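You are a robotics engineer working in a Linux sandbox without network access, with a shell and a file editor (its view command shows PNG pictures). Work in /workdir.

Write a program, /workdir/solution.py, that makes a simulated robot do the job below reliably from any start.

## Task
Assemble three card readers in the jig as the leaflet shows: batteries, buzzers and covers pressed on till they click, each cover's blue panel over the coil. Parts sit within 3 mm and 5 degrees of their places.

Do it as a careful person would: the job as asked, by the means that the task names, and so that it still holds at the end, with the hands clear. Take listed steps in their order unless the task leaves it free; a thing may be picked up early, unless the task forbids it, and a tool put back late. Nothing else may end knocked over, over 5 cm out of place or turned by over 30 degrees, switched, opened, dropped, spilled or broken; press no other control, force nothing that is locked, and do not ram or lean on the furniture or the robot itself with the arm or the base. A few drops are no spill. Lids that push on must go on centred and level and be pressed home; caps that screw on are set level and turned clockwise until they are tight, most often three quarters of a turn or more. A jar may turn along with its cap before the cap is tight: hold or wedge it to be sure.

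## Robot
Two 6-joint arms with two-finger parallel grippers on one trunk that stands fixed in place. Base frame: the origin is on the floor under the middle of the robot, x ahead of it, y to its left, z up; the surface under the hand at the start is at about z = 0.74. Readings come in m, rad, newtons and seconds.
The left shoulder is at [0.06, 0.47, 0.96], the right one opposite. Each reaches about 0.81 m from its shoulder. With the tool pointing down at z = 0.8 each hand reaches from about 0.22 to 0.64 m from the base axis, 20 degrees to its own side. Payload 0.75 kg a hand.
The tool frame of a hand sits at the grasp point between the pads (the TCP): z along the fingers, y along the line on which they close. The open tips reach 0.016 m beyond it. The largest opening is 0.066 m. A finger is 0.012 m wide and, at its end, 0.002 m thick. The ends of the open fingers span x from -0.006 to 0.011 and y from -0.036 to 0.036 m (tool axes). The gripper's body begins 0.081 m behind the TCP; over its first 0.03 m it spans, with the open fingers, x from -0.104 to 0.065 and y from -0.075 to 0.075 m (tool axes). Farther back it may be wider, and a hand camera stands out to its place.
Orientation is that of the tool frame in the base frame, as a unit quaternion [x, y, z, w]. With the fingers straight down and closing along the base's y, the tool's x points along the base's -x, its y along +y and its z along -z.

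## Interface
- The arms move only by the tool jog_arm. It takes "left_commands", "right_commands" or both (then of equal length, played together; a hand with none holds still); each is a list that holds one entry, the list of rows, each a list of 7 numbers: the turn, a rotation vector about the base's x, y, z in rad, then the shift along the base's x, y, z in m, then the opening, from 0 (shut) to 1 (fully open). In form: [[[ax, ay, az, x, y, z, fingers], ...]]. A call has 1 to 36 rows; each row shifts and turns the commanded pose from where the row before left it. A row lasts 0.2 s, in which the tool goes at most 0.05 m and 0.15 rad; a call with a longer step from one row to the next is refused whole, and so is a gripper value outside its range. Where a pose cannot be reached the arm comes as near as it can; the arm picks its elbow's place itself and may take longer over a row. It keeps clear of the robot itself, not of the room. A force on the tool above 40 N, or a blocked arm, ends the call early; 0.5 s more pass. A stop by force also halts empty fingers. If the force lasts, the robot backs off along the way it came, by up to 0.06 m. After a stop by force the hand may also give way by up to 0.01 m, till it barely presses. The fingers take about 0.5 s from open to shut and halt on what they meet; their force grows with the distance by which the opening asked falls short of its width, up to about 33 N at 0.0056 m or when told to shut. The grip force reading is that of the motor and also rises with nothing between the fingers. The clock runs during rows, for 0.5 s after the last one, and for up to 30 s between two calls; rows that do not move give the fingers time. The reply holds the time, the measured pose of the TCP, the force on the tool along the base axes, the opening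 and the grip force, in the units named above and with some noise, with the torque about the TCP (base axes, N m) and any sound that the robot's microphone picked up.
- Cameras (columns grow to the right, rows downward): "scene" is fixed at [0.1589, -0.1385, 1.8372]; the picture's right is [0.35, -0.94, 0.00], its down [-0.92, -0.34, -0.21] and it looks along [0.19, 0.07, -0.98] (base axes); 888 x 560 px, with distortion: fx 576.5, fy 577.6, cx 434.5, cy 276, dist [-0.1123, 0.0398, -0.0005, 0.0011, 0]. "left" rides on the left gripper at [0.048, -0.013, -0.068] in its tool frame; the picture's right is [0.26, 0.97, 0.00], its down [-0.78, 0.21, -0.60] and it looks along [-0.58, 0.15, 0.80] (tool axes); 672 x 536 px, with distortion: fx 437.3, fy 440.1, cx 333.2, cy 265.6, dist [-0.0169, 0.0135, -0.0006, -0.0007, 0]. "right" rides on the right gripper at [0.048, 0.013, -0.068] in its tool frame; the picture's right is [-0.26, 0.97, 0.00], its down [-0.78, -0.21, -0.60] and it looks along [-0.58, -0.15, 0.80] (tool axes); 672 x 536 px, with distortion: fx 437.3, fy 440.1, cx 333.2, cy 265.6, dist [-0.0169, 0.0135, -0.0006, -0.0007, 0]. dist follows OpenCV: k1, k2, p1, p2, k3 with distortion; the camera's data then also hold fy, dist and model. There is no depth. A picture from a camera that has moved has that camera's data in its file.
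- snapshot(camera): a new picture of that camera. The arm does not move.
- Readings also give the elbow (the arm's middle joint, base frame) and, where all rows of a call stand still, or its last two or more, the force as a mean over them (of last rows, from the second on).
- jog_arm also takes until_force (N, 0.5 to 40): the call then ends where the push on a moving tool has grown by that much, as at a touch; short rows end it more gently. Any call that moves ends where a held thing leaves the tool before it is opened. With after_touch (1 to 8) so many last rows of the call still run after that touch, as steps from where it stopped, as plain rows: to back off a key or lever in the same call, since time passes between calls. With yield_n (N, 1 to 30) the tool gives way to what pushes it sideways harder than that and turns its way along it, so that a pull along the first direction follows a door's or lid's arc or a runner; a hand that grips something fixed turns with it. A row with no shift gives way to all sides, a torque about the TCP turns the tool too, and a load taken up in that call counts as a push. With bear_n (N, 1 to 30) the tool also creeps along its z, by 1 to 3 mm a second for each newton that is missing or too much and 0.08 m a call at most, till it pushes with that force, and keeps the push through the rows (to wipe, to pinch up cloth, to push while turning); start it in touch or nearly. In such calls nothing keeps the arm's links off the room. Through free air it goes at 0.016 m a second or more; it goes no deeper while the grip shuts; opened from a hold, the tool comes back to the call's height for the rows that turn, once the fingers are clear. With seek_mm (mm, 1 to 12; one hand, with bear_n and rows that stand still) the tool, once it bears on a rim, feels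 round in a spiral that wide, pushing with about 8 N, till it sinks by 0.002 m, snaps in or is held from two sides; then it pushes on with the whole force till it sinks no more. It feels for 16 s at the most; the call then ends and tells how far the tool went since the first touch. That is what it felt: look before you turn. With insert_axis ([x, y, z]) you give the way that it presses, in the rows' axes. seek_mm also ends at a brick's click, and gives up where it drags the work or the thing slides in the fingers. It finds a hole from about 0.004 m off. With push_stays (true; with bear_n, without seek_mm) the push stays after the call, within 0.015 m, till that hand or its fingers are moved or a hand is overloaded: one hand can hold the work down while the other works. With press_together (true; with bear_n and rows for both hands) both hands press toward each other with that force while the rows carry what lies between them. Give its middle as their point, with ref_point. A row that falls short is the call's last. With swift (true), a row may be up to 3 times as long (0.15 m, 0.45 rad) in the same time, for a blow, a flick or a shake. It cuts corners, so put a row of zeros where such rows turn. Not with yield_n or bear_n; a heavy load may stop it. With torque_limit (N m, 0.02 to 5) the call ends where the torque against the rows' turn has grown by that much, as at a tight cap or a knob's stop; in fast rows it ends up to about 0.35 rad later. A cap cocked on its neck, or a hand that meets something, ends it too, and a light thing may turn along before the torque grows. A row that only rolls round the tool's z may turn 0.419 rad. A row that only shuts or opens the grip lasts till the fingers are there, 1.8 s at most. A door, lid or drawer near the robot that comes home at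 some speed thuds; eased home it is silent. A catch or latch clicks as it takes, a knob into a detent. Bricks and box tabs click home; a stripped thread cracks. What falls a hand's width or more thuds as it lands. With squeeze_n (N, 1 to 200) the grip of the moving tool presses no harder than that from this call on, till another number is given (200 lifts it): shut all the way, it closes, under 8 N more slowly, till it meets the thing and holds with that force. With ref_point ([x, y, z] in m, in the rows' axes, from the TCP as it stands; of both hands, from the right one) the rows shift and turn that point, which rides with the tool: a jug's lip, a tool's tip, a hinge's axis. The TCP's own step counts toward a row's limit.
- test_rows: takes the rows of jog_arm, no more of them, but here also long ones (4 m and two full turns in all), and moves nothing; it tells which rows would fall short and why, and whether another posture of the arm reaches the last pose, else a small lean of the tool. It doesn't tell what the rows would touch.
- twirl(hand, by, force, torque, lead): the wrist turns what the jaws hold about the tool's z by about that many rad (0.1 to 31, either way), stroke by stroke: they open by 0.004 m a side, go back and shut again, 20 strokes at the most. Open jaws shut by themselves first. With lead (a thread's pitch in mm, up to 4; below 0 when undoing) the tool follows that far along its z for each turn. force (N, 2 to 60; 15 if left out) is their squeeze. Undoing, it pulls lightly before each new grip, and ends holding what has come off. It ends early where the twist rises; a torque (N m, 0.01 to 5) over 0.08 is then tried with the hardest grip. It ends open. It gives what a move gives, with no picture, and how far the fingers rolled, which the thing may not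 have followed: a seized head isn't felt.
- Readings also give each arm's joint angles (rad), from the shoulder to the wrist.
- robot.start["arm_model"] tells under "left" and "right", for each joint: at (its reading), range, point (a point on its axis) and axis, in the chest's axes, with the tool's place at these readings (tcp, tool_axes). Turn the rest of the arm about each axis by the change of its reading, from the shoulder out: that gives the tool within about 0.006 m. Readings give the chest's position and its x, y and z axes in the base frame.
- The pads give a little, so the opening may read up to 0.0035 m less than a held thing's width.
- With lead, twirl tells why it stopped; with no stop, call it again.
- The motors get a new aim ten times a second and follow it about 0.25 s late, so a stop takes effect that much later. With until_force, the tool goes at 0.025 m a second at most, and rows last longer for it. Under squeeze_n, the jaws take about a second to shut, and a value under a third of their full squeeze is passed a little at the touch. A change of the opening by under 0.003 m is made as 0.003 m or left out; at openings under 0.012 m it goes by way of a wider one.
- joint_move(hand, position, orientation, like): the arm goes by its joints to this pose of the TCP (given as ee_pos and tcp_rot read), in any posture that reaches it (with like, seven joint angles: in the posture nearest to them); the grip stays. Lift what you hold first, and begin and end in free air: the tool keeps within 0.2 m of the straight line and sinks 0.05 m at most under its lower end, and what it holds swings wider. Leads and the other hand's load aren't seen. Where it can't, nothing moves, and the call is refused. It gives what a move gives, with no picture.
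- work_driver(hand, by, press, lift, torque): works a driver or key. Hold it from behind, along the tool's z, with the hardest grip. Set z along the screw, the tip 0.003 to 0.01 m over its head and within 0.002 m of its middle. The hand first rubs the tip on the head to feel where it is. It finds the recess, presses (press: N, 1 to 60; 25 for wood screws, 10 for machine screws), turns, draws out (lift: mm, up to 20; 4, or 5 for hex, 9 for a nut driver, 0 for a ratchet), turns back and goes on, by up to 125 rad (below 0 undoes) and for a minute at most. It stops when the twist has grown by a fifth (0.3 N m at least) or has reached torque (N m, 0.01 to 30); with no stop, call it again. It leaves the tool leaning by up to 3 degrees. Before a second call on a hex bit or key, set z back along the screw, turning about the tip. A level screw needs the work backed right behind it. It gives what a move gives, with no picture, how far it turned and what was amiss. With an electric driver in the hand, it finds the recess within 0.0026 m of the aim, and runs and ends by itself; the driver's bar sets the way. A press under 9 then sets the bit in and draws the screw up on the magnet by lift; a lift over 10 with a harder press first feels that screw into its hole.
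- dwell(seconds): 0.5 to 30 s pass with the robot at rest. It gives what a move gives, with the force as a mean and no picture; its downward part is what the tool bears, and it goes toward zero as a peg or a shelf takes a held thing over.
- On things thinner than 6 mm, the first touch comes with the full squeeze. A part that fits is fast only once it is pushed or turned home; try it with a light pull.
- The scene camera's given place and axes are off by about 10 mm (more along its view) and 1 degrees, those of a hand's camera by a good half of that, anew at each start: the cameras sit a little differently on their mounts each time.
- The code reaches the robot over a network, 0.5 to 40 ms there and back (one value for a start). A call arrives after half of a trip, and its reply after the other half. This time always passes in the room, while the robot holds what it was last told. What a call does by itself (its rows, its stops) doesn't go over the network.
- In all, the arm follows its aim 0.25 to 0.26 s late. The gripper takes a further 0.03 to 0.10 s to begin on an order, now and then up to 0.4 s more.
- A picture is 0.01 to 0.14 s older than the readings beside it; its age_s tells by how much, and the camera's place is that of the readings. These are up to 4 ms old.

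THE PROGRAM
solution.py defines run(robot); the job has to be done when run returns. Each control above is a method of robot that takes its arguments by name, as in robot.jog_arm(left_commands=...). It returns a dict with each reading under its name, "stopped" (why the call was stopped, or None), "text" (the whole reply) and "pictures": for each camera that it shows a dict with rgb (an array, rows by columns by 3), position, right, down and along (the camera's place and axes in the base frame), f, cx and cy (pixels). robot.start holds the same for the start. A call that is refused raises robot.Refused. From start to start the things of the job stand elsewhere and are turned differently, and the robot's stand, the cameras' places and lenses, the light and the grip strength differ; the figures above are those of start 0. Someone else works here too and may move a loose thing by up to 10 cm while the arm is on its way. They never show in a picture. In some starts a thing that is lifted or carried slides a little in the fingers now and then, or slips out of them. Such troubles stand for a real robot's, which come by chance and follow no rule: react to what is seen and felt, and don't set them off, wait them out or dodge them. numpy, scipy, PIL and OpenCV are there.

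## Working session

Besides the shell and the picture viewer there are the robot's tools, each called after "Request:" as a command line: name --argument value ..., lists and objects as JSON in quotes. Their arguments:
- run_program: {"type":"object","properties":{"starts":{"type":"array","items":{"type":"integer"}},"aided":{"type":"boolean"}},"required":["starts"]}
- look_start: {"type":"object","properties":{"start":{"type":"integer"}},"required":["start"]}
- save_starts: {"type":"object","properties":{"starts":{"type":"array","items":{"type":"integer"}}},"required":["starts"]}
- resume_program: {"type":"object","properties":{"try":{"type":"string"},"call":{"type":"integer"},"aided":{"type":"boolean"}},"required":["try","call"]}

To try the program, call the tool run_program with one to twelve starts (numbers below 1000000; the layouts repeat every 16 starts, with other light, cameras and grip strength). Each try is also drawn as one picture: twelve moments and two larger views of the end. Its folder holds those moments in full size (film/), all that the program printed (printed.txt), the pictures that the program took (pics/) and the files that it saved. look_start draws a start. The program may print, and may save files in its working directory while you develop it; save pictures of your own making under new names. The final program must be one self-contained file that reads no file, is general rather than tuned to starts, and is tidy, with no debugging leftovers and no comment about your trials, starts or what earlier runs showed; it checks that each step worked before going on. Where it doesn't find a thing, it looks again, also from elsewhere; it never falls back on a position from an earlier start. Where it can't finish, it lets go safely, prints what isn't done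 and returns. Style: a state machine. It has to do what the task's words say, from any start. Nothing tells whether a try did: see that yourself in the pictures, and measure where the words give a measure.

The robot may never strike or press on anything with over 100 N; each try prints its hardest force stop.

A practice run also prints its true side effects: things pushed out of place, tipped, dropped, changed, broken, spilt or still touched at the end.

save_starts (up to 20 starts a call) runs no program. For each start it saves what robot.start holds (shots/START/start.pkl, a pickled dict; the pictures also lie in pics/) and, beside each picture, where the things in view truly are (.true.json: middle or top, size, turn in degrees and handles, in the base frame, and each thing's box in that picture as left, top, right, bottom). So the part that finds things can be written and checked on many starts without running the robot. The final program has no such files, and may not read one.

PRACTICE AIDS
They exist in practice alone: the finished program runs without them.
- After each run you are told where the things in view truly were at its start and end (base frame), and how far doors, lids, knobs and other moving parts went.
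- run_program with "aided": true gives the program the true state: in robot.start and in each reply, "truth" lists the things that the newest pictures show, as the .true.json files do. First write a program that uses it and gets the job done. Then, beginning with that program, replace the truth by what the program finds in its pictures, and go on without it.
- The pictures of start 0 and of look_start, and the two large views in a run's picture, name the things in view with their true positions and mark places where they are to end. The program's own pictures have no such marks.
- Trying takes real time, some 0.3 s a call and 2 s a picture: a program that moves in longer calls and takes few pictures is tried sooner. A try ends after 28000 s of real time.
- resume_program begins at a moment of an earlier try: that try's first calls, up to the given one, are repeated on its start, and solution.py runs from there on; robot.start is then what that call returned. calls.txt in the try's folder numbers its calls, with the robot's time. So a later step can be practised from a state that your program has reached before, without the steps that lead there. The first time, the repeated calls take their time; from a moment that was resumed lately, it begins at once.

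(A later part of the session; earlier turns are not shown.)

```bash
cd /workdir; cat src/a_geo.py src/b_shape.py src/c_parts.py
```

```text
import cv2
import numpy as np
from scipy.spatial.transform import Rotation

MM = 0.001
DEG = np.pi / 180
TABLE_Z = 0.74
UP = np.array([0.0, 0.0, 1.0])


# ---------------------------------------------------------------- geometry

def spin(vector):
    return cv2.Rodrigues(np.array(vector, float))[0]


def rot_x(angle):
    return spin([angle, 0, 0])


def rot_y(angle):
    return spin([0, angle, 0])


def rot_z(angle):
    return spin([0, 0, angle])


def turn_of(matrix):
    return Rotation.from_matrix(matrix[:3, :3]).as_rotvec()


def frame(position=(0, 0, 0), rotation=None):
    pose = np.eye(4)
    pose[:3, 3] = position
    if rotation is not None:
        pose[:3, :3] = rotation
    return pose


def adjoint(pose):
    """Takes a small step (shift, turn) from the pose's own frame to its parent's."""
    rotation = pose[:3, :3]
    return np.block([[rotation, np.cross(pose[:3, 3], rotation.T).T], [np.zeros((3, 3)), rotation]])


def inv(pose):
    return frame(-pose[:3, :3].T @ pose[:3, 3], pose[:3, :3].T)


def carry(pose, points):
    return np.asarray(points) @ pose[:3, :3].T + pose[:3, 3]


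def step(six):
    return frame(six[:3], spin(six[3:]))


def six_of(pose):
    return np.r_[pose[:3, 3], turn_of(pose)]


def pose_error(pose, goal):
    """The shift and the turn, in the parent's axes, that take a pose to a goal."""
    return np.r_[goal[:3, 3] - pose[:3, 3], turn_of(goal[:3, :3] @ pose[:3, :3].T)]


def shifted(pose, shift):
    return frame(pose[:3, 3] + shift, pose[:3, :3])


def levelled(pose):
    return frame(pose[:3, 3], rot_z(yaw_of(pose)))


def spread_of(shift, turn):
    """Six standard deviations from millimetres and degrees, each given as one number or three."""
    return np.r_[np.broadcast_to(shift, 3) * MM, np.broadcast_to(turn, 3) * DEG]


def yaw_of(pose):
    return np.arctan2(pose[1, 0] - pose[0, 1], pose[0, 0] + pose[1, 1])


def tilt_of(pose):
    return np.arccos(np.clip(pose[2, 2], -1, 1))


def wrap(angle, period=2 * np.pi):
    return (angle + period / 2) % period - period / 2


def norm(vector):
    return np.linalg.norm(vector, axis=-1)


def unit(vector):
    return vector / np.maximum(norm(vector), 1e-12)[..., None]


# ------------------------------------------------------------------ shapes

PAINTS = {
    'table': (170, 142, 118), 'grey': (152, 152, 158), 'gold': (175, 140, 60), 'white': (225, 222, 220),
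    'navy': (62, 80, 135), 'blue': (72, 115, 180), 'sky': (115, 175, 222), 'yellow': (215, 190, 45),
    'green': (155, 170, 110), 'pale': (185, 192, 165), 'black': (48, 46, 48), 'finger': (48, 46, 46),
    'mat': (48, 45, 58), 'shade': (120, 120, 126),
}
PAINT_INDEX = {name: i for i, name in enumerate(PAINTS)}
PAINT_RGB = np.array(list(PAINTS.values()), float)


def rect(x0, x1, y0, y1):
    return np.array([[x0, y0], [x1, y0], [x1, y1], [x0, y1]], float)


def rounded(x0, x1, y0, y1, radius, steps=4):
    centres = rect(x0 + radius, x1 - radius, y0 + radius, y1 - radius)
    angles = np.pi * (1 + np.arange(4)[:, None] / 2 + np.linspace(0, 0.5, steps + 1))
    return (centres[:, None] + radius * np.stack([np.cos(angles), np.sin(angles)], -1)).reshape(-1, 2)


def circle(x, y, radius, steps=24):
    angles = np.arange(steps) * 2 * np.pi / steps
    return np.c_[x + radius * np.cos(angles), y + radius * np.sin(angles)]


class Shape:
    """A union of convex prisms, given in mm, with the edges that a camera can see."""

    def __init__(self):
        self.planes, self.paints, self.edges, self.sides, self.corners = [], [], [], [], []

    def prism(self, paint, outline, z0, z1, top=None, edges=True, flat=False):
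        count = len(outline)
        low = np.c_[outline, np.full(count, z0)] * MM
        high = np.c_[outline if top is None else top, np.full(count, z1)] * MM
        low_next, high_next = np.roll(low, -1, 0), np.roll(high, -1, 0)
        walls = unit(np.cross(low_next - low + high_next - high, high - low))
        self.planes.append(np.vstack([np.c_[walls, (walls * low).sum(1)], [*UP, z1 * MM], [*-UP, -z0 * MM]]))
        self.paints.append(PAINT_INDEX[paint])
        self.corners.append(np.vstack([low, high]))
        if edges:
            ups = np.tile(UP, (count, 1))
            self.edges.append(np.stack([high, high_next], 1))
            self.sides.append(np.stack([walls, ups], 1))
            if not flat:
                self.edges += [np.stack([low, low_next], 1), np.stack([low, high], 1)]
                self.sides += [np.stack([walls, -ups], 1), np.stack([walls, np.roll(walls, 1, 0)], 1)]
        return self

    def box(self, paint, x0, x1, y0, y1, z0, z1):
        return self.prism(paint, rect(*sorted((x0, x1)), *sorted((y0, y1))), z0, z1)

    def wall(self, paint, x0, x1, y0, y1, z0, z1, slope, cuts):
        """A box whose top `slope` mm are drawn in by `cuts` on its four sides."""
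        outer = np.array([x0, x1, y0, y1], float)
        inner = outer + np.array(cuts) * np.sign([x1 - x0, x0 - x1, y1 - y0, y0 - y1])
        outlines = [rect(*sorted(o[:2]), *sorted(o[2:])) for o in (outer, inner)]
        return self.prism(paint, outlines[0], z0, z1 - slope).prism(paint, outlines[0], z1 - slope, z1, outlines[1])

    def mark(self, paint, outline, z):
        return self.prism(paint, outline, z - 0.02, z + 0.03, flat=True)

    def done(self):
        self.starts = np.cumsum([0] + [len(p) for p in self.planes[:-1]])
        self.solid_of = np.repeat(np.arange(len(self.planes)), [len(p) for p in self.planes])
        self.planes = np.vstack(self.planes).astype(np.float32)
        self.paints = np.array(self.paints)
        self.edges, self.sides = np.vstack(self.edges), np.vstack(self.sides)
        corners = np.vstack(self.corners)
        self.low, self.high = corners.min(0), corners.max(0)
        self.middle, self.radius = (self.low + self.high) / 2, norm(self.high - self.low) / 2
        return self

    def distance(self, points):
        """The least distance of some points from the shape, below zero inside it; never too great."""
        outside = norm(points - np.clip(points, self.low, self.high))
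        near = points[outside < 0.02]
        if len(near) == 0:
            return outside.min()
        heights = self.planes[:, :3] @ near.T - self.planes[:, 3:]
        return min(np.maximum.reduceat(heights, self.starts).min(), 0.02)

    def cast(self, origin, rays):
        """Depth, paint and normal of the first hit of each ray; the depth is infinite at a miss."""
        depth, paint, normal = np.full(len(rays), np.inf), np.zeros(len(rays), int), np.zeros((len(rays), 3))
        with np.errstate(divide='ignore', invalid='ignore'):
            a, b = (self.low - origin) / rays, (self.high - origin) / rays
            near = np.flatnonzero(np.minimum(a, b).max(1) <= np.maximum(a, b).min(1))
            if len(near) == 0:
                return depth, paint, normal
            rate = self.planes[:, :3] @ rays[near].T.astype(np.float32)
            reach = (self.planes[:, 3] - self.planes[:, :3] @ origin).astype(np.float32)[:, None] / rate
        entering = np.where(rate < 0, reach, np.float32(-9))
        leaving = np.where(rate >= 0, reach, np.float32(9))
        ends = np.r_[self.starts[1:], len(self.planes)]
        enter = np.array([entering[a:b].max(0) for a, b in zip(self.starts, ends)])
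        leave = np.array([leaving[a:b].min(0) for a, b in zip(self.starts, ends)])
        enter[~((enter <= leave) & (leave > 0))] = np.inf
        solid = enter.argmin(0)
        entering[self.solid_of[:, None] != solid] = -99
        depth[near] = np.maximum(enter.min(0), 0)
        paint[near] = self.paints[solid]
        normal[near] = self.planes[entering.argmax(0), :3]
        return depth, paint, normal

    def outline(self, eye, spacing):
        """Edge numbers and fractions along them of points on the creases and silhouettes seen from `eye`."""
        facing = np.einsum('esk,ek->es', self.sides, eye - self.edges.mean(1)) > 0
        crease = (self.sides[:, 0] * self.sides[:, 1]).sum(1) < np.cos(25 * DEG)
        shown = np.flatnonzero((facing[:, 0] != facing[:, 1]) | (facing.all(1) & crease))
        lengths = norm(self.edges[shown, 1] - self.edges[shown, 0])
        counts = np.diff(np.floor(np.r_[0, np.cumsum(lengths)] / spacing)).astype(int)
        edge = np.repeat(shown, counts)
        rank = np.arange(len(edge)) - np.repeat(np.cumsum(counts) - counts, counts)
        return edge, (rank + 0.5) / np.repeat(counts, counts)

    def along(self, edge, fraction):
        start, span = self.edges[edge, 0], self.edges[edge, 1] - self.edges[edge, 0]
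        return start + fraction[:, None] * span, unit(span)


# Part frames: x to the right, y toward the coil end, z up from the underside; mm.

NEST_PITCH = 90
PAD_TOP = 14.7


def jig_shape():
    shape = Shape().wall('blue', -135, 135, -75, 75, 0, 10, 1, (1, 1, 1, 1))
    for x in (-NEST_PITCH, 0, NEST_PITCH):
        shape.box('white', x - 20, x + 20, -46, 46, 10, PAD_TOP)
        shape.wall('yellow', x - 5, x + 5, -61.9, -49.9, 10, 21, 2.5, (1.5,) * 4)
        for a in (-1, 1):
            for b in (-1, 1):
                shape.wall('white', x + a * 27.6, x + a * 32.6, b * 40, b * 61.6, 10, 20.9, 2.8, (1.7,) * 4)
                shape.wall('white', x + a * 14, x + a * 32.6, b * 56.6, b * 61.6, 10, 20.9, 2.8, (1.7,) * 4)
    return shape.done()


def chassis_shape():
    shape, rim = Shape(), rounded(-27, 27, -56, 56, 4)
    shape.prism('grey', np.vstack([[[-27, -49], [27, -49]], rim[10:]]), 0.3, 8.9)
    shape.prism('grey', np.vstack([rim[:5], [[-6.1, -56], [-6.1, -49], [-27, -49]]]), 0.3, 8.9)
    shape.prism('grey', np.vstack([rim[5:10], [[27, -49], [6.1, -49], [6.1, -56]]]), 0.3, 8.9)
    shape.box('grey', -15.85, 15.85, -1.85, 45.9, 8.9, 11.9)
    tall, low = (8.9, 18, 1.7, (0.95,) * 4), (8.9, 13.9, 1.5, (0.72,) * 4)
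    shape.wall('grey', -24.4, 24.4, 50.65, 53.4, *tall).wall('grey', -24.4, -21.65, 38, 53.4, *tall)
    shape.wall('grey', 11.65, 24.4, 34.65, 53.4, *tall)
    for k in (-1, 1):
        shape.wall('grey', k * 21.65, k * 24.4, -9.4, 2.85, *tall).wall('grey', k * 10.1, k * 24.4, -9.4, -6.65, *tall)
        shape.wall('grey', -12.5 + k * 9.6, -12.5 + k * 11.7, -48.8, -11.4, *low)
        shape.wall('grey', -24.2, -0.8, -30.1 + k * 16.6, -30.1 + k * 18.7, *low)
        shape.wall('grey', k * 12.15, k * 24.4, -53.4, -50.4, 8.9, 14.4, 1.5, (0.9,) * 4)
        shape.mark('gold', rect(-15.5, -9.5, -32.1 + k * 11, -28.1 + k * 11), 8.9)
    shape.prism('grey', circle(12.5, -32.05, 10.85), 8.9, 14.1).mark('shade', circle(12.5, -32.05, 8.4), 14.1)
    return shape.done()


def board_shape():
    def oval(a, b):
        ring = circle(0, 0, 1)
        return np.sign(ring) * np.abs(ring) ** 0.78 * [a, b] + [-4.75, 14.35]

    shape = Shape().box('green', -21, 21, -28, 12, 0, 2.4).box('green', -21, 11.05, 12, 28, 0, 2.4)
    shape.prism('black', oval(13.35, 10.25), 2.4, 8.3).mark('pale', oval(10.15, 7.1), 8.3)
    shape.box('black', -12.2, -3.45, -18.4, -9.5, 2.4, 4.2).box('black', 9.5, 16.45, -0.5, 4.5, 2.4, 3.7)
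    return shape.box('black', 7.2, 12.9, -20.9, -16.9, 2.4, 3.8).done()


def battery_shape():
    body = rect(-9, 9, -16, 16)
    shape = Shape().prism('sky', rect(-7.8, 7.8, -14.8, 14.8), 0, 2, body).prism('sky', body, 2, 14)
    return shape.prism('sky', body, 14, 15, rect(-8.3, 8.3, -15.3, 15.3)).done()


def buzzer_shape():
    shape = Shape().prism('black', circle(0, 0, 7, 32), 0, 1.5, circle(0, 0, 8, 32))
    return shape.prism('black', circle(0, 0, 8, 32), 1.5, 14).mark('gold', circle(0, 0, 1.7, 12), 14).done()


def cover_shape():
    shape = Shape().prism('white', rounded(-27, 27, -56, 56, 4), 0.2, 21)
    shape.mark('navy', rounded(-21.9, 21.9, 11.35, 51.2, 3.9), 21)
    for y in (-26, -30, -34, -38):
        shape.mark('black', rect(6.05, 19.05, y - 0.6, y + 0.6), 21)
    return shape.done()


def finger_section(opening, back):
    """The outline of one finger, `back` mm behind its tip, in the tool's frame."""
    return rect(-1.53 - 0.36 * back, 8.5 + 0.2 * back, opening / 2 + 0.1 * back, opening / 2 + 1.67 + 0.43 * back)


def fingers_shape(opening):
    shape = Shape()
    for side in (1, -1):
        tip, middle, root = ((finger_section(opening / MM, back) * [1, side])[::side] for back in (0, 46, 66))
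        shape.prism('finger', middle, -30, 16, tip).prism('finger', root, -50, -30, middle, edges=False)
    return shape.done()


SHAPES = {'jig': jig_shape(), 'chassis': chassis_shape(), 'board': board_shape(), 'battery': battery_shape(),
          'buzzer': buzzer_shape(), 'cover': cover_shape()}
```

```bash
cd /workdir; cat src/d_view.py src/e_kin.py src/f_find.py
```

```text
# ------------------------------------------------------------------ vision

CONTRAST = np.array([[0.33, 0.34, 0.33], [0.9, 0.0, -0.9], [-0.6, 1.2, -0.6]], np.float32)


class View:
    """A picture with its lens. `pose` is the camera's frame (right, down, along) in the base frame."""

    def __init__(self, picture):
        self.rgb = np.ascontiguousarray(picture['rgb'])
        self.size = np.array(self.rgb.shape[1::-1])
        self.focal = np.array([picture['f'], picture.get('fy', picture['f'])])
        self.centre = np.array([picture['cx'], picture['cy']])
        self.dist = np.array(picture.get('dist', np.zeros(5)), float)
        axes = np.array([picture['right'], picture['down'], picture['along']]).T
        self.given = frame(picture['position'], Rotation.from_matrix(axes).as_matrix())
        self.pose = self.given
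        smooth = cv2.GaussianBlur(self.rgb.astype(np.float32), (0, 0), 0.7)
        self.tones = smooth @ CONTRAST.T * np.float32(130 / max(np.percentile(smooth[::4, ::4].mean(2), 70), 40))

    def pixels(self, points):
        """Pixels of points given in the camera's frame."""
        flat = np.clip(points[..., :2] / np.maximum(points[..., 2:], 1e-4), -1.3, 1.3)
        x, y = flat[..., 0], flat[..., 1]
        k1, k2, p1, p2, k3 = self.dist
        r2 = x * x + y * y
        gain = 1 + r2 * (k1 + r2 * (k2 + r2 * k3))
        bent = np.stack([x * gain + 2 * p1 * x * y + p2 * (r2 + 2 * x * x),
                         y * gain + p1 * (r2 + 2 * y * y) + 2 * p2 * x * y], -1)
        return bent * self.focal + self.centre

    def rays(self, pixels):
        """Rays of unit depth through pixels, in the camera's frame."""
        lens = np.array([[self.focal[0], 0, self.centre[0]], [0, self.focal[1], self.centre[1]], [0, 0, 1]])
        flat = cv2.undistortPoints(np.array(pixels, float).reshape(-1, 1, 2), lens, self.dist)[:, 0]
        return np.c_[flat, np.ones(len(flat))]

    def inside(self, pixels, border=0):
        return ((pixels >= border) & (pixels <= self.size - 1 - border)).all(-1)

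    def on_plane(self, pixels, z):
        rays = self.rays(pixels) @ self.pose[:3, :3].T
        return self.pose[:3, 3] + rays * ((z - self.pose[2, 3]) / np.minimum(rays[:, 2], -1e-3))[:, None]


def first_hits(scene, rays):
    """Casts camera rays into a scene: a list of (shape, its pose in the camera's frame)."""
    depth, paint = np.full(len(rays), np.inf), np.zeros(len(rays), int)
    normal, owner = np.zeros((len(rays), 3)), np.full(len(rays), -1)
    for number, (shape, pose) in enumerate(scene):
        d, p, n = shape.cast(inv(pose)[:3, 3], rays @ pose[:3, :3])
        closer = d < depth
        depth[closer], paint[closer], owner[closer] = d[closer], p[closer], number
        normal[closer] = n[closer] @ pose[:3, :3].T
    return depth, paint, normal, owner


class Outline:
    """Points on the visible edges of one shape of a scene, with the change of tone expected across each."""

    def __init__(self, view, scene, number, pitch=6.0, margin=5.0):
        shape, pose = scene[number]
        eye = inv(pose)[:3, 3]
        distance = max(norm(np.clip(eye, shape.low, shape.high) - eye), 0.05)
        edge, fraction = shape.outline(eye, pitch * distance / view.focal[0])
        points, tangents = shape.along(edge, fraction)
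        seen = carry(pose, points)
        keep = (seen[:, 2] > 0.015) & view.inside(view.pixels(seen), 4)
        edge, fraction, points, tangents, seen = (a[keep] for a in (edge, fraction, points, tangents, seen))
        across = np.c_[self.normals(view, pose, points, tangents) / view.focal, np.zeros(len(points))]
        rays = seen / seen[:, 2:]
        hits = first_hits(scene, np.vstack([rays - 0.6 * across, rays + 0.6 * across]))
        depth, paint, normal, owner = (a.reshape(2, len(points), *a.shape[1:]) for a in hits)
        up = view.pose[2, :3]
        normal[owner < 0] = up
        tone = PAINT_RGB[paint] * (0.74 + 0.26 * (normal @ up))[..., None]
        with np.errstate(invalid='ignore'):
            drop = np.nan_to_num(depth - depth.min(0), posinf=1.0)
        tone *= np.where(drop > 0.002, 0.88, 1.0)[..., None]
        change = (tone[1] - tone[0]) @ CONTRAST.T
        slack = 0.0006 + 0.006 * seen[:, 2]
        keep = (depth.min(0) > seen[:, 2] - 2 * slack) & (norm(change) > 8)
        keep &= ((owner == number) & (np.abs(depth - seen[:, 2]) < 2 * slack)).any(0)
        others = [item for k, item in enumerate(scene) if k != number]
        if others and margin:
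            for offset in ((1, 0), (-1, 0), (0, 1), (0, -1)):
                near = first_hits(others, rays[keep] + np.r_[margin * np.array(offset) / view.focal, 0])[0]
                keep[keep] = near > seen[keep, 2] - 0.004
        self.edge, self.fraction = edge[keep], fraction[keep]
        self.points, self.tangents, self.change = points[keep], tangents[keep], change[keep]
        self.open_air = (owner < 0).any(0)[keep]

    @staticmethod
    def normals(view, pose, points, tangents):
        way = unit(view.pixels(carry(pose, points + 1e-4 * tangents)) - view.pixels(carry(pose, points)))
        return np.c_[way[:, 1], -way[:, 0]]

    def responses(self, view, pose, reach):
        """How well the picture shows each edge at whole pixel offsets across it."""
        pixels = view.pixels(carry(pose, self.points))
        normals = self.normals(view, pose, self.points, self.tangents)
        offsets = np.arange(-reach - 2, reach + 3)
        grid = pixels[:, None] + offsets[:, None] * normals[:, None]
        sideways = np.c_[-normals[:, 1], normals[:, 0]][:, None]
        profile = sum(cv2.remap(view.tones, (grid + k * sideways).astype(np.float32), None, cv2.INTER_LINEAR,
                                borderMode=cv2.BORDER_REPLICATE) for k in (-1.5, 0, 1.5)) / 3
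        slope = (profile[:, 2:] - profile[:, :-2]) / 2
        agreement = (slope * unit(self.change)[:, None]).sum(-1)
        response = np.maximum(agreement, 0) * np.sqrt(np.maximum(agreement, 0) / (norm(slope) + 1e-6))
        return pixels, normals, response

    def match(self, view, pose, reach):
        """The nearest fitting edge of the picture for each point: pixels, normals and weights."""
        if len(self.points) == 0:
            return np.zeros((0, 2)), np.zeros((0, 2)), np.zeros(0)
        pixels, normals, response = self.responses(view, pose, reach)
        before, here, after = response[:, :-2], response[:, 1:-1], response[:, 2:]
        offsets = np.arange(-reach, reach + 1)
        expected = np.clip(0.22 * norm(self.change), 4, 25)[:, None]
        merit = np.minimum(here / expected, 1 + 0.15 * here / expected) * ((here >= before) & (here > after))
        best = (merit * np.exp(-0.5 * (offsets / (0.8 * reach)) ** 2)).argmax(1)
        rows = np.arange(len(best))
        a, b, c = before[rows, best], here[rows, best], after[rows, best]
        offset = offsets[best] + np.clip(0.5 * (a - c) / np.minimum(a - 2 * b + c, -1e-6), -0.5, 0.5)
        weight = np.clip((b - 1.5) / 8, 0, 1) * np.clip(merit[rows, best] * 2 - 0.3, 0, 1)
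        return pixels + offset[:, None] * normals, normals, weight


def edge_terms(view, pose, points, found, normals):
    """Distances in pixels from projected points to their edges, and their rates for a step in the shape's frame."""
    seen = carry(pose, points)
    miss = ((view.pixels(seen) - found) * normals).sum(1)
    pull = normals * view.focal / seen[:, 2:]
    pull = np.c_[pull, -(pull * seen[:, :2]).sum(1) / seen[:, 2]] @ pose[:3, :3]
    return miss, np.c_[pull, np.cross(points, pull)]



# -------------------------------------------------------------- kinematics

UPPER_ARM = np.array([0.0596, 0.0, 0.3])
FOREARM, HAND_LENGTH = 0.3, 0.1997
UPPER_LENGTH, UPPER_BEND = norm(UPPER_ARM), np.arctan2(UPPER_ARM[0], UPPER_ARM[2])
JOINT_SLOTS = [0, 1, 3, 4, 5, 6]
JOINT_SIGNS = {'left': np.array([-1, 1, 1, -1, 1, -1]), 'right': np.ones(6)}
JOINT_LOW = np.array([-3.0, -1.75, 0.44, -2.9, 0.3, -2.98])
JOINT_HIGH = np.array([3.0, 1.17, 3.0, 2.9, 2.13, 2.98])


class Kinematics:
    """One arm: waist, shoulder, elbow and a spherical wrist."""

    def __init__(self, shoulder):
        self.shoulder = np.array(shoulder, float)

    def links(self, joints):
        """The tool's pose, and a point on and the direction of each joint's axis."""
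        waist = rot_z(joints[0])
        upper, fore = waist @ rot_y(joints[1]), waist @ rot_y(joints[1] + joints[2])
        hand = fore @ rot_z(joints[3]) @ rot_y(joints[4])
        elbow = self.shoulder + upper @ UPPER_ARM
        wrist = elbow + FOREARM * fore[:, 2]
        tool = frame(wrist + HAND_LENGTH * hand[:, 2], hand @ rot_z(joints[5]))
        points = np.array([self.shoulder, self.shoulder, elbow, wrist, wrist, wrist])
        return tool, points, np.array([UP, waist[:, 1], waist[:, 1], fore[:, 2], hand[:, 1], hand[:, 2]])

    def tool(self, joints):
        return self.links(joints)[0]

    def jacobian(self, joints, point=None):
        """Velocity of a point that rides with the tool, and the tool's spin, per joint; base axes."""
        tool, points, axes = self.links(joints)
        return np.vstack([np.cross(axes, (tool[:3, 3] if point is None else point) - points).T, axes.T])

    def solve(self, poses):
        """The joints for one pose of the tool or many, elbow up; out of reach, the elbow is straight."""
        reach = poses[..., :3, 3] - HAND_LENGTH * poses[..., :3, 2] - self.shoulder
        waist = np.arctan2(reach[..., 1], reach[..., 0])
        cosine = (norm(reach) ** 2 - UPPER_LENGTH ** 2 - FOREARM ** 2) / (2 * UPPER_LENGTH * FOREARM)
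        bend = np.arccos(np.clip(cosine, -1, 1))
        lean = np.arctan2(norm(reach[..., :2]), reach[..., 2])
        lean = lean - np.arctan2(FOREARM * np.sin(bend), UPPER_LENGTH + FOREARM * np.cos(bend))
        around, down = waist[..., None], (lean + bend)[..., None]
        outward = np.cos(around) * poses[..., 0, :3] + np.sin(around) * poses[..., 1, :3]
        y = np.cos(around) * poses[..., 1, :3] - np.sin(around) * poses[..., 0, :3]
        x = np.cos(down) * outward - np.sin(down) * poses[..., 2, :3]
        z = np.sin(down) * outward + np.cos(down) * poses[..., 2, :3]
        return np.stack([waist, lean - UPPER_BEND, bend + UPPER_BEND, np.arctan2(y[..., 2], x[..., 2]),
                         np.arccos(np.clip(z[..., 2], -1, 1)), np.arctan2(z[..., 1], -z[..., 0])], -1)


def hand_down(yaw=0.0, pitch=0.0, roll=0.0):
    """Fingers down and the camera toward -x; leaned so that they point toward +x by `pitch`, then rolled and turned."""
    return rot_z(yaw) @ rot_x(roll) @ rot_y(np.pi - pitch)


# Lightness, redness and blueness as log ratios to the bench's colour: means, then spreads.
COLOURS = {
    'table': ((-0.08, 0.0, 0.0), (0.25, 0.05, 0.06)),
    'grey': ((-0.12, -0.14, 0.19), (0.28, 0.04, 0.05)),
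    'white': ((0.36, -0.12, 0.14), (0.14, 0.04, 0.05)),
    'navy': ((-0.5, -0.36, 0.6), (0.25, 0.08, 0.10)),
    'blue': ((-0.2, -0.5, 0.53), (0.25, 0.08, 0.09)),
    'sky': ((0.15, -0.52, 0.39), (0.22, 0.09, 0.07)),
    'yellow': ((0.1, 0.02, -0.7), (0.35, 0.08, 0.3)),
    'green': ((0.1, -0.19, -0.14), (0.3, 0.06, 0.11)),
    'black': ((-1.0, -0.1, 0.17), (0.3, 0.07, 0.12)),
}
LOOKS_LIKE = {'grey': ['grey'], 'shade': ['grey'], 'white': ['white', 'grey'], 'gold': ['yellow', 'table'],
              'navy': ['navy', 'blue'], 'blue': ['blue', 'navy'], 'sky': ['sky'], 'yellow': ['yellow'],
              'green': ['green'], 'pale': ['green'], 'black': ['black']}
KEY_PAINT = {'jig': 'blue', 'chassis': 'grey', 'board': 'green', 'battery': 'sky', 'buzzer': 'black', 'cover': 'white'}
CELL = {'jig': 4 * MM, 'chassis': 2 * MM, 'board': 1.5 * MM, 'battery': MM, 'buzzer': MM, 'cover': 2 * MM}


def colour_features(rgb):
    logs = np.log(cv2.GaussianBlur(rgb.astype(np.float32), (0, 0), 1.1) + 6)
    return np.dstack([logs[..., 1], logs[..., 0] - logs[..., 1], logs[..., 2] - logs[..., 1]])


def bench_colour(features, known=None):
    light, red, blue = features[::3, ::3].reshape(-1, 3).T
    wood = (red - blue > 0.17) & (red - blue < 0.7) & (red > 0.03) & (blue < -0.03) & (light > 4.2)
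    if wood.mean() < (0.002 if known is None else 0.12):
        return np.array([4.9, 0.14, -0.17]) if known is None else known
    return np.array([np.percentile(light[wood], 60), np.median(red[wood]), np.median(blue[wood])])


def colour_chances(features, bench):
    """For each colour class a map of how likely each pixel belongs to it."""
    relative = features - bench.astype(np.float32)
    odds = {}
    for name, (mean, spread) in COLOURS.items():
        square = cv2.transform(((relative - np.float32(mean)) / np.float32(spread)) ** 2, np.ones((1, 3), np.float32))
        odds[name] = (1 + square / 8) ** -5.5 / np.float32(np.prod(spread))
    total = sum(odds.values()) + np.float32(0.3)
    return {name: value / total for name, value in odds.items()}


def fill_shape(image, shape, pose, to_pixels, values=None):
    """Paints the solids of a shape into an image, from the lowest up."""
    points = carry(pose, np.vstack(shape.corners))
    bounds = np.cumsum([0] + [len(c) for c in shape.corners])
    pixels = np.round(np.clip(to_pixels(points), -3000, 3000) * 8).astype(np.int32)
    for k in np.argsort(np.maximum.reduceat(points[:, 2], bounds[:-1]), kind='stable'):
        hull = cv2.convexHull(pixels[bounds[k]:bounds[k + 1]])
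        cv2.fillConvexPoly(image, hull, 1 if values is None else int(values[k]), 8, 3)
    return image


class Plan:
    """A picture's colour classes, laid out on a level plane."""

    def __init__(self, view, low, high, z, cell):
        self.view, self.low, self.z, self.cell = view, np.array(low), z, cell
        xs, ys = (np.arange(a, b, cell) for a, b in zip(low, high))
        points = carry(inv(view.pose), np.dstack([*np.meshgrid(xs, ys), np.full((len(ys), len(xs)), z)]))
        self.grid = view.pixels(points).astype(np.float32)
        self.shown = (self.lay(view.clear, 0) > 0.9) & (points[..., 2] > 0.02)
        self.maps = {}

    def lay(self, image, outside):
        return cv2.remap(image, self.grid, None, cv2.INTER_LINEAR, borderValue=outside)

    def chance(self, classes):
        """+1 where the picture shows one of these classes, -1 where it shows another, 0 where it is hidden."""
        key = tuple(classes)
        if key not in self.maps:
            chance = sum(self.view.chances[name] * weight for name, weight in zip(classes, (1, 0.7)))
            self.maps[key] = (2 * self.lay(chance, 0) - 1) * self.shown
        return self.maps[key]

    def stencil(self, shape, pose, grounds):
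        """The parts of a shape's picture on this plane, centred on its origin: (classes, mask) pairs."""
        eye, edge = self.view.pose[:3, 3], max(2, round(0.005 / self.cell))

        def to_cells(points):
            flat = eye + (points - eye) * ((self.z - eye[2]) / np.minimum(points[:, 2:] - eye[2], -0.01))
            return (flat[:, :2] - pose[:2, 3]) / self.cell

        half = int(min(np.abs(to_cells(carry(pose, np.vstack(shape.corners)))).max(), 70)) + edge + 2
        image = np.zeros((2 * half + 1,) * 2, np.uint8)
        fill_shape(image, shape, pose, lambda points: to_cells(points) + half, shape.paints + 1)
        body = (image > 0).astype(np.uint8)
        ring = cv2.dilate(body, np.ones((2 * edge + 1,) * 2, np.uint8)) > body
        groups = {}
        for name, classes in LOOKS_LIKE.items():
            groups[tuple(classes)] = groups.get(tuple(classes), False) | (image == PAINT_INDEX[name] + 1)
        return [(classes, mask) for classes, mask in groups.items() if mask.any()] + [(grounds, ring)], half

    def scores(self, shape, pose, grounds, box):
        """How well the shape, turned as in `pose`, fits with its origin on each cell of a box of the plane."""
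        parts, half = self.stencil(shape, pose, grounds)
        total, weights = 0, 0
        for classes, mask in parts:
            padded = np.pad(self.chance(classes), half)[box[1]:box[3] + 2 * half, box[0]:box[2] + 2 * half]
            weight = mask.sum() ** 0.6
            total = total + weight / mask.sum() * cv2.matchTemplate(padded, mask.astype(np.float32), cv2.TM_CCORR)
            weights += weight
        return total / weights


def candidates(view, kind, low, high, rest, yaws, grounds=('table',), least=0.25):
    """Poses in an area, best first, at which the picture's colours fit a part that lies as `rest` says."""
    shape, cell = SHAPES[kind], CELL[kind]
    top = carry(rest, np.vstack(shape.corners))[:, 2]
    size = np.sort(shape.high - shape.low)
    plan = Plan(view, np.array(low) - size[2] / 2, np.array(high) + size[2] / 2, (top.min() + 2 * top.max()) / 3, cell)
    width = int(0.7 * size[1] / cell) | 1
    dense = cv2.blur(np.maximum(plan.chance(LOOKS_LIKE[KEY_PAINT[kind]]), 0), (width, width))
    count, _, boxes, centres = cv2.connectedComponentsWithStats((dense > 0.25).astype(np.uint8))
    found = []
    for (x, y, w, h, _), centre in zip(boxes[1:], centres[1:]):
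        box = [max(x - width, 0), max(y - width, 0), min(x + w + width, dense.shape[1]),
               min(y + h + width, dense.shape[0])]
        turned = [frame(np.r_[plan.low + centre * cell, 0], rot_z(yaw)) @ rest for yaw in yaws]
        scores = np.array([plan.scores(shape, pose, grounds, box) for pose in turned])
        for _ in range(3):
            k, row, column = np.unravel_index(scores.argmax(), scores.shape)
            if scores[k, row, column] < least:
                break
            place = plan.low + (np.array([column, row]) + box[:2]) * cell
            if np.all((place > low) & (place < high)):
                found.append((scores[k, row, column], frame(np.r_[place, rest[2, 3]], turned[k][:3, :3])))
            scores[:, max(row - width, 0):row + width + 1, max(column - width, 0):column + width + 1] = -1
    return sorted(found, key=lambda item: -item[0])
```

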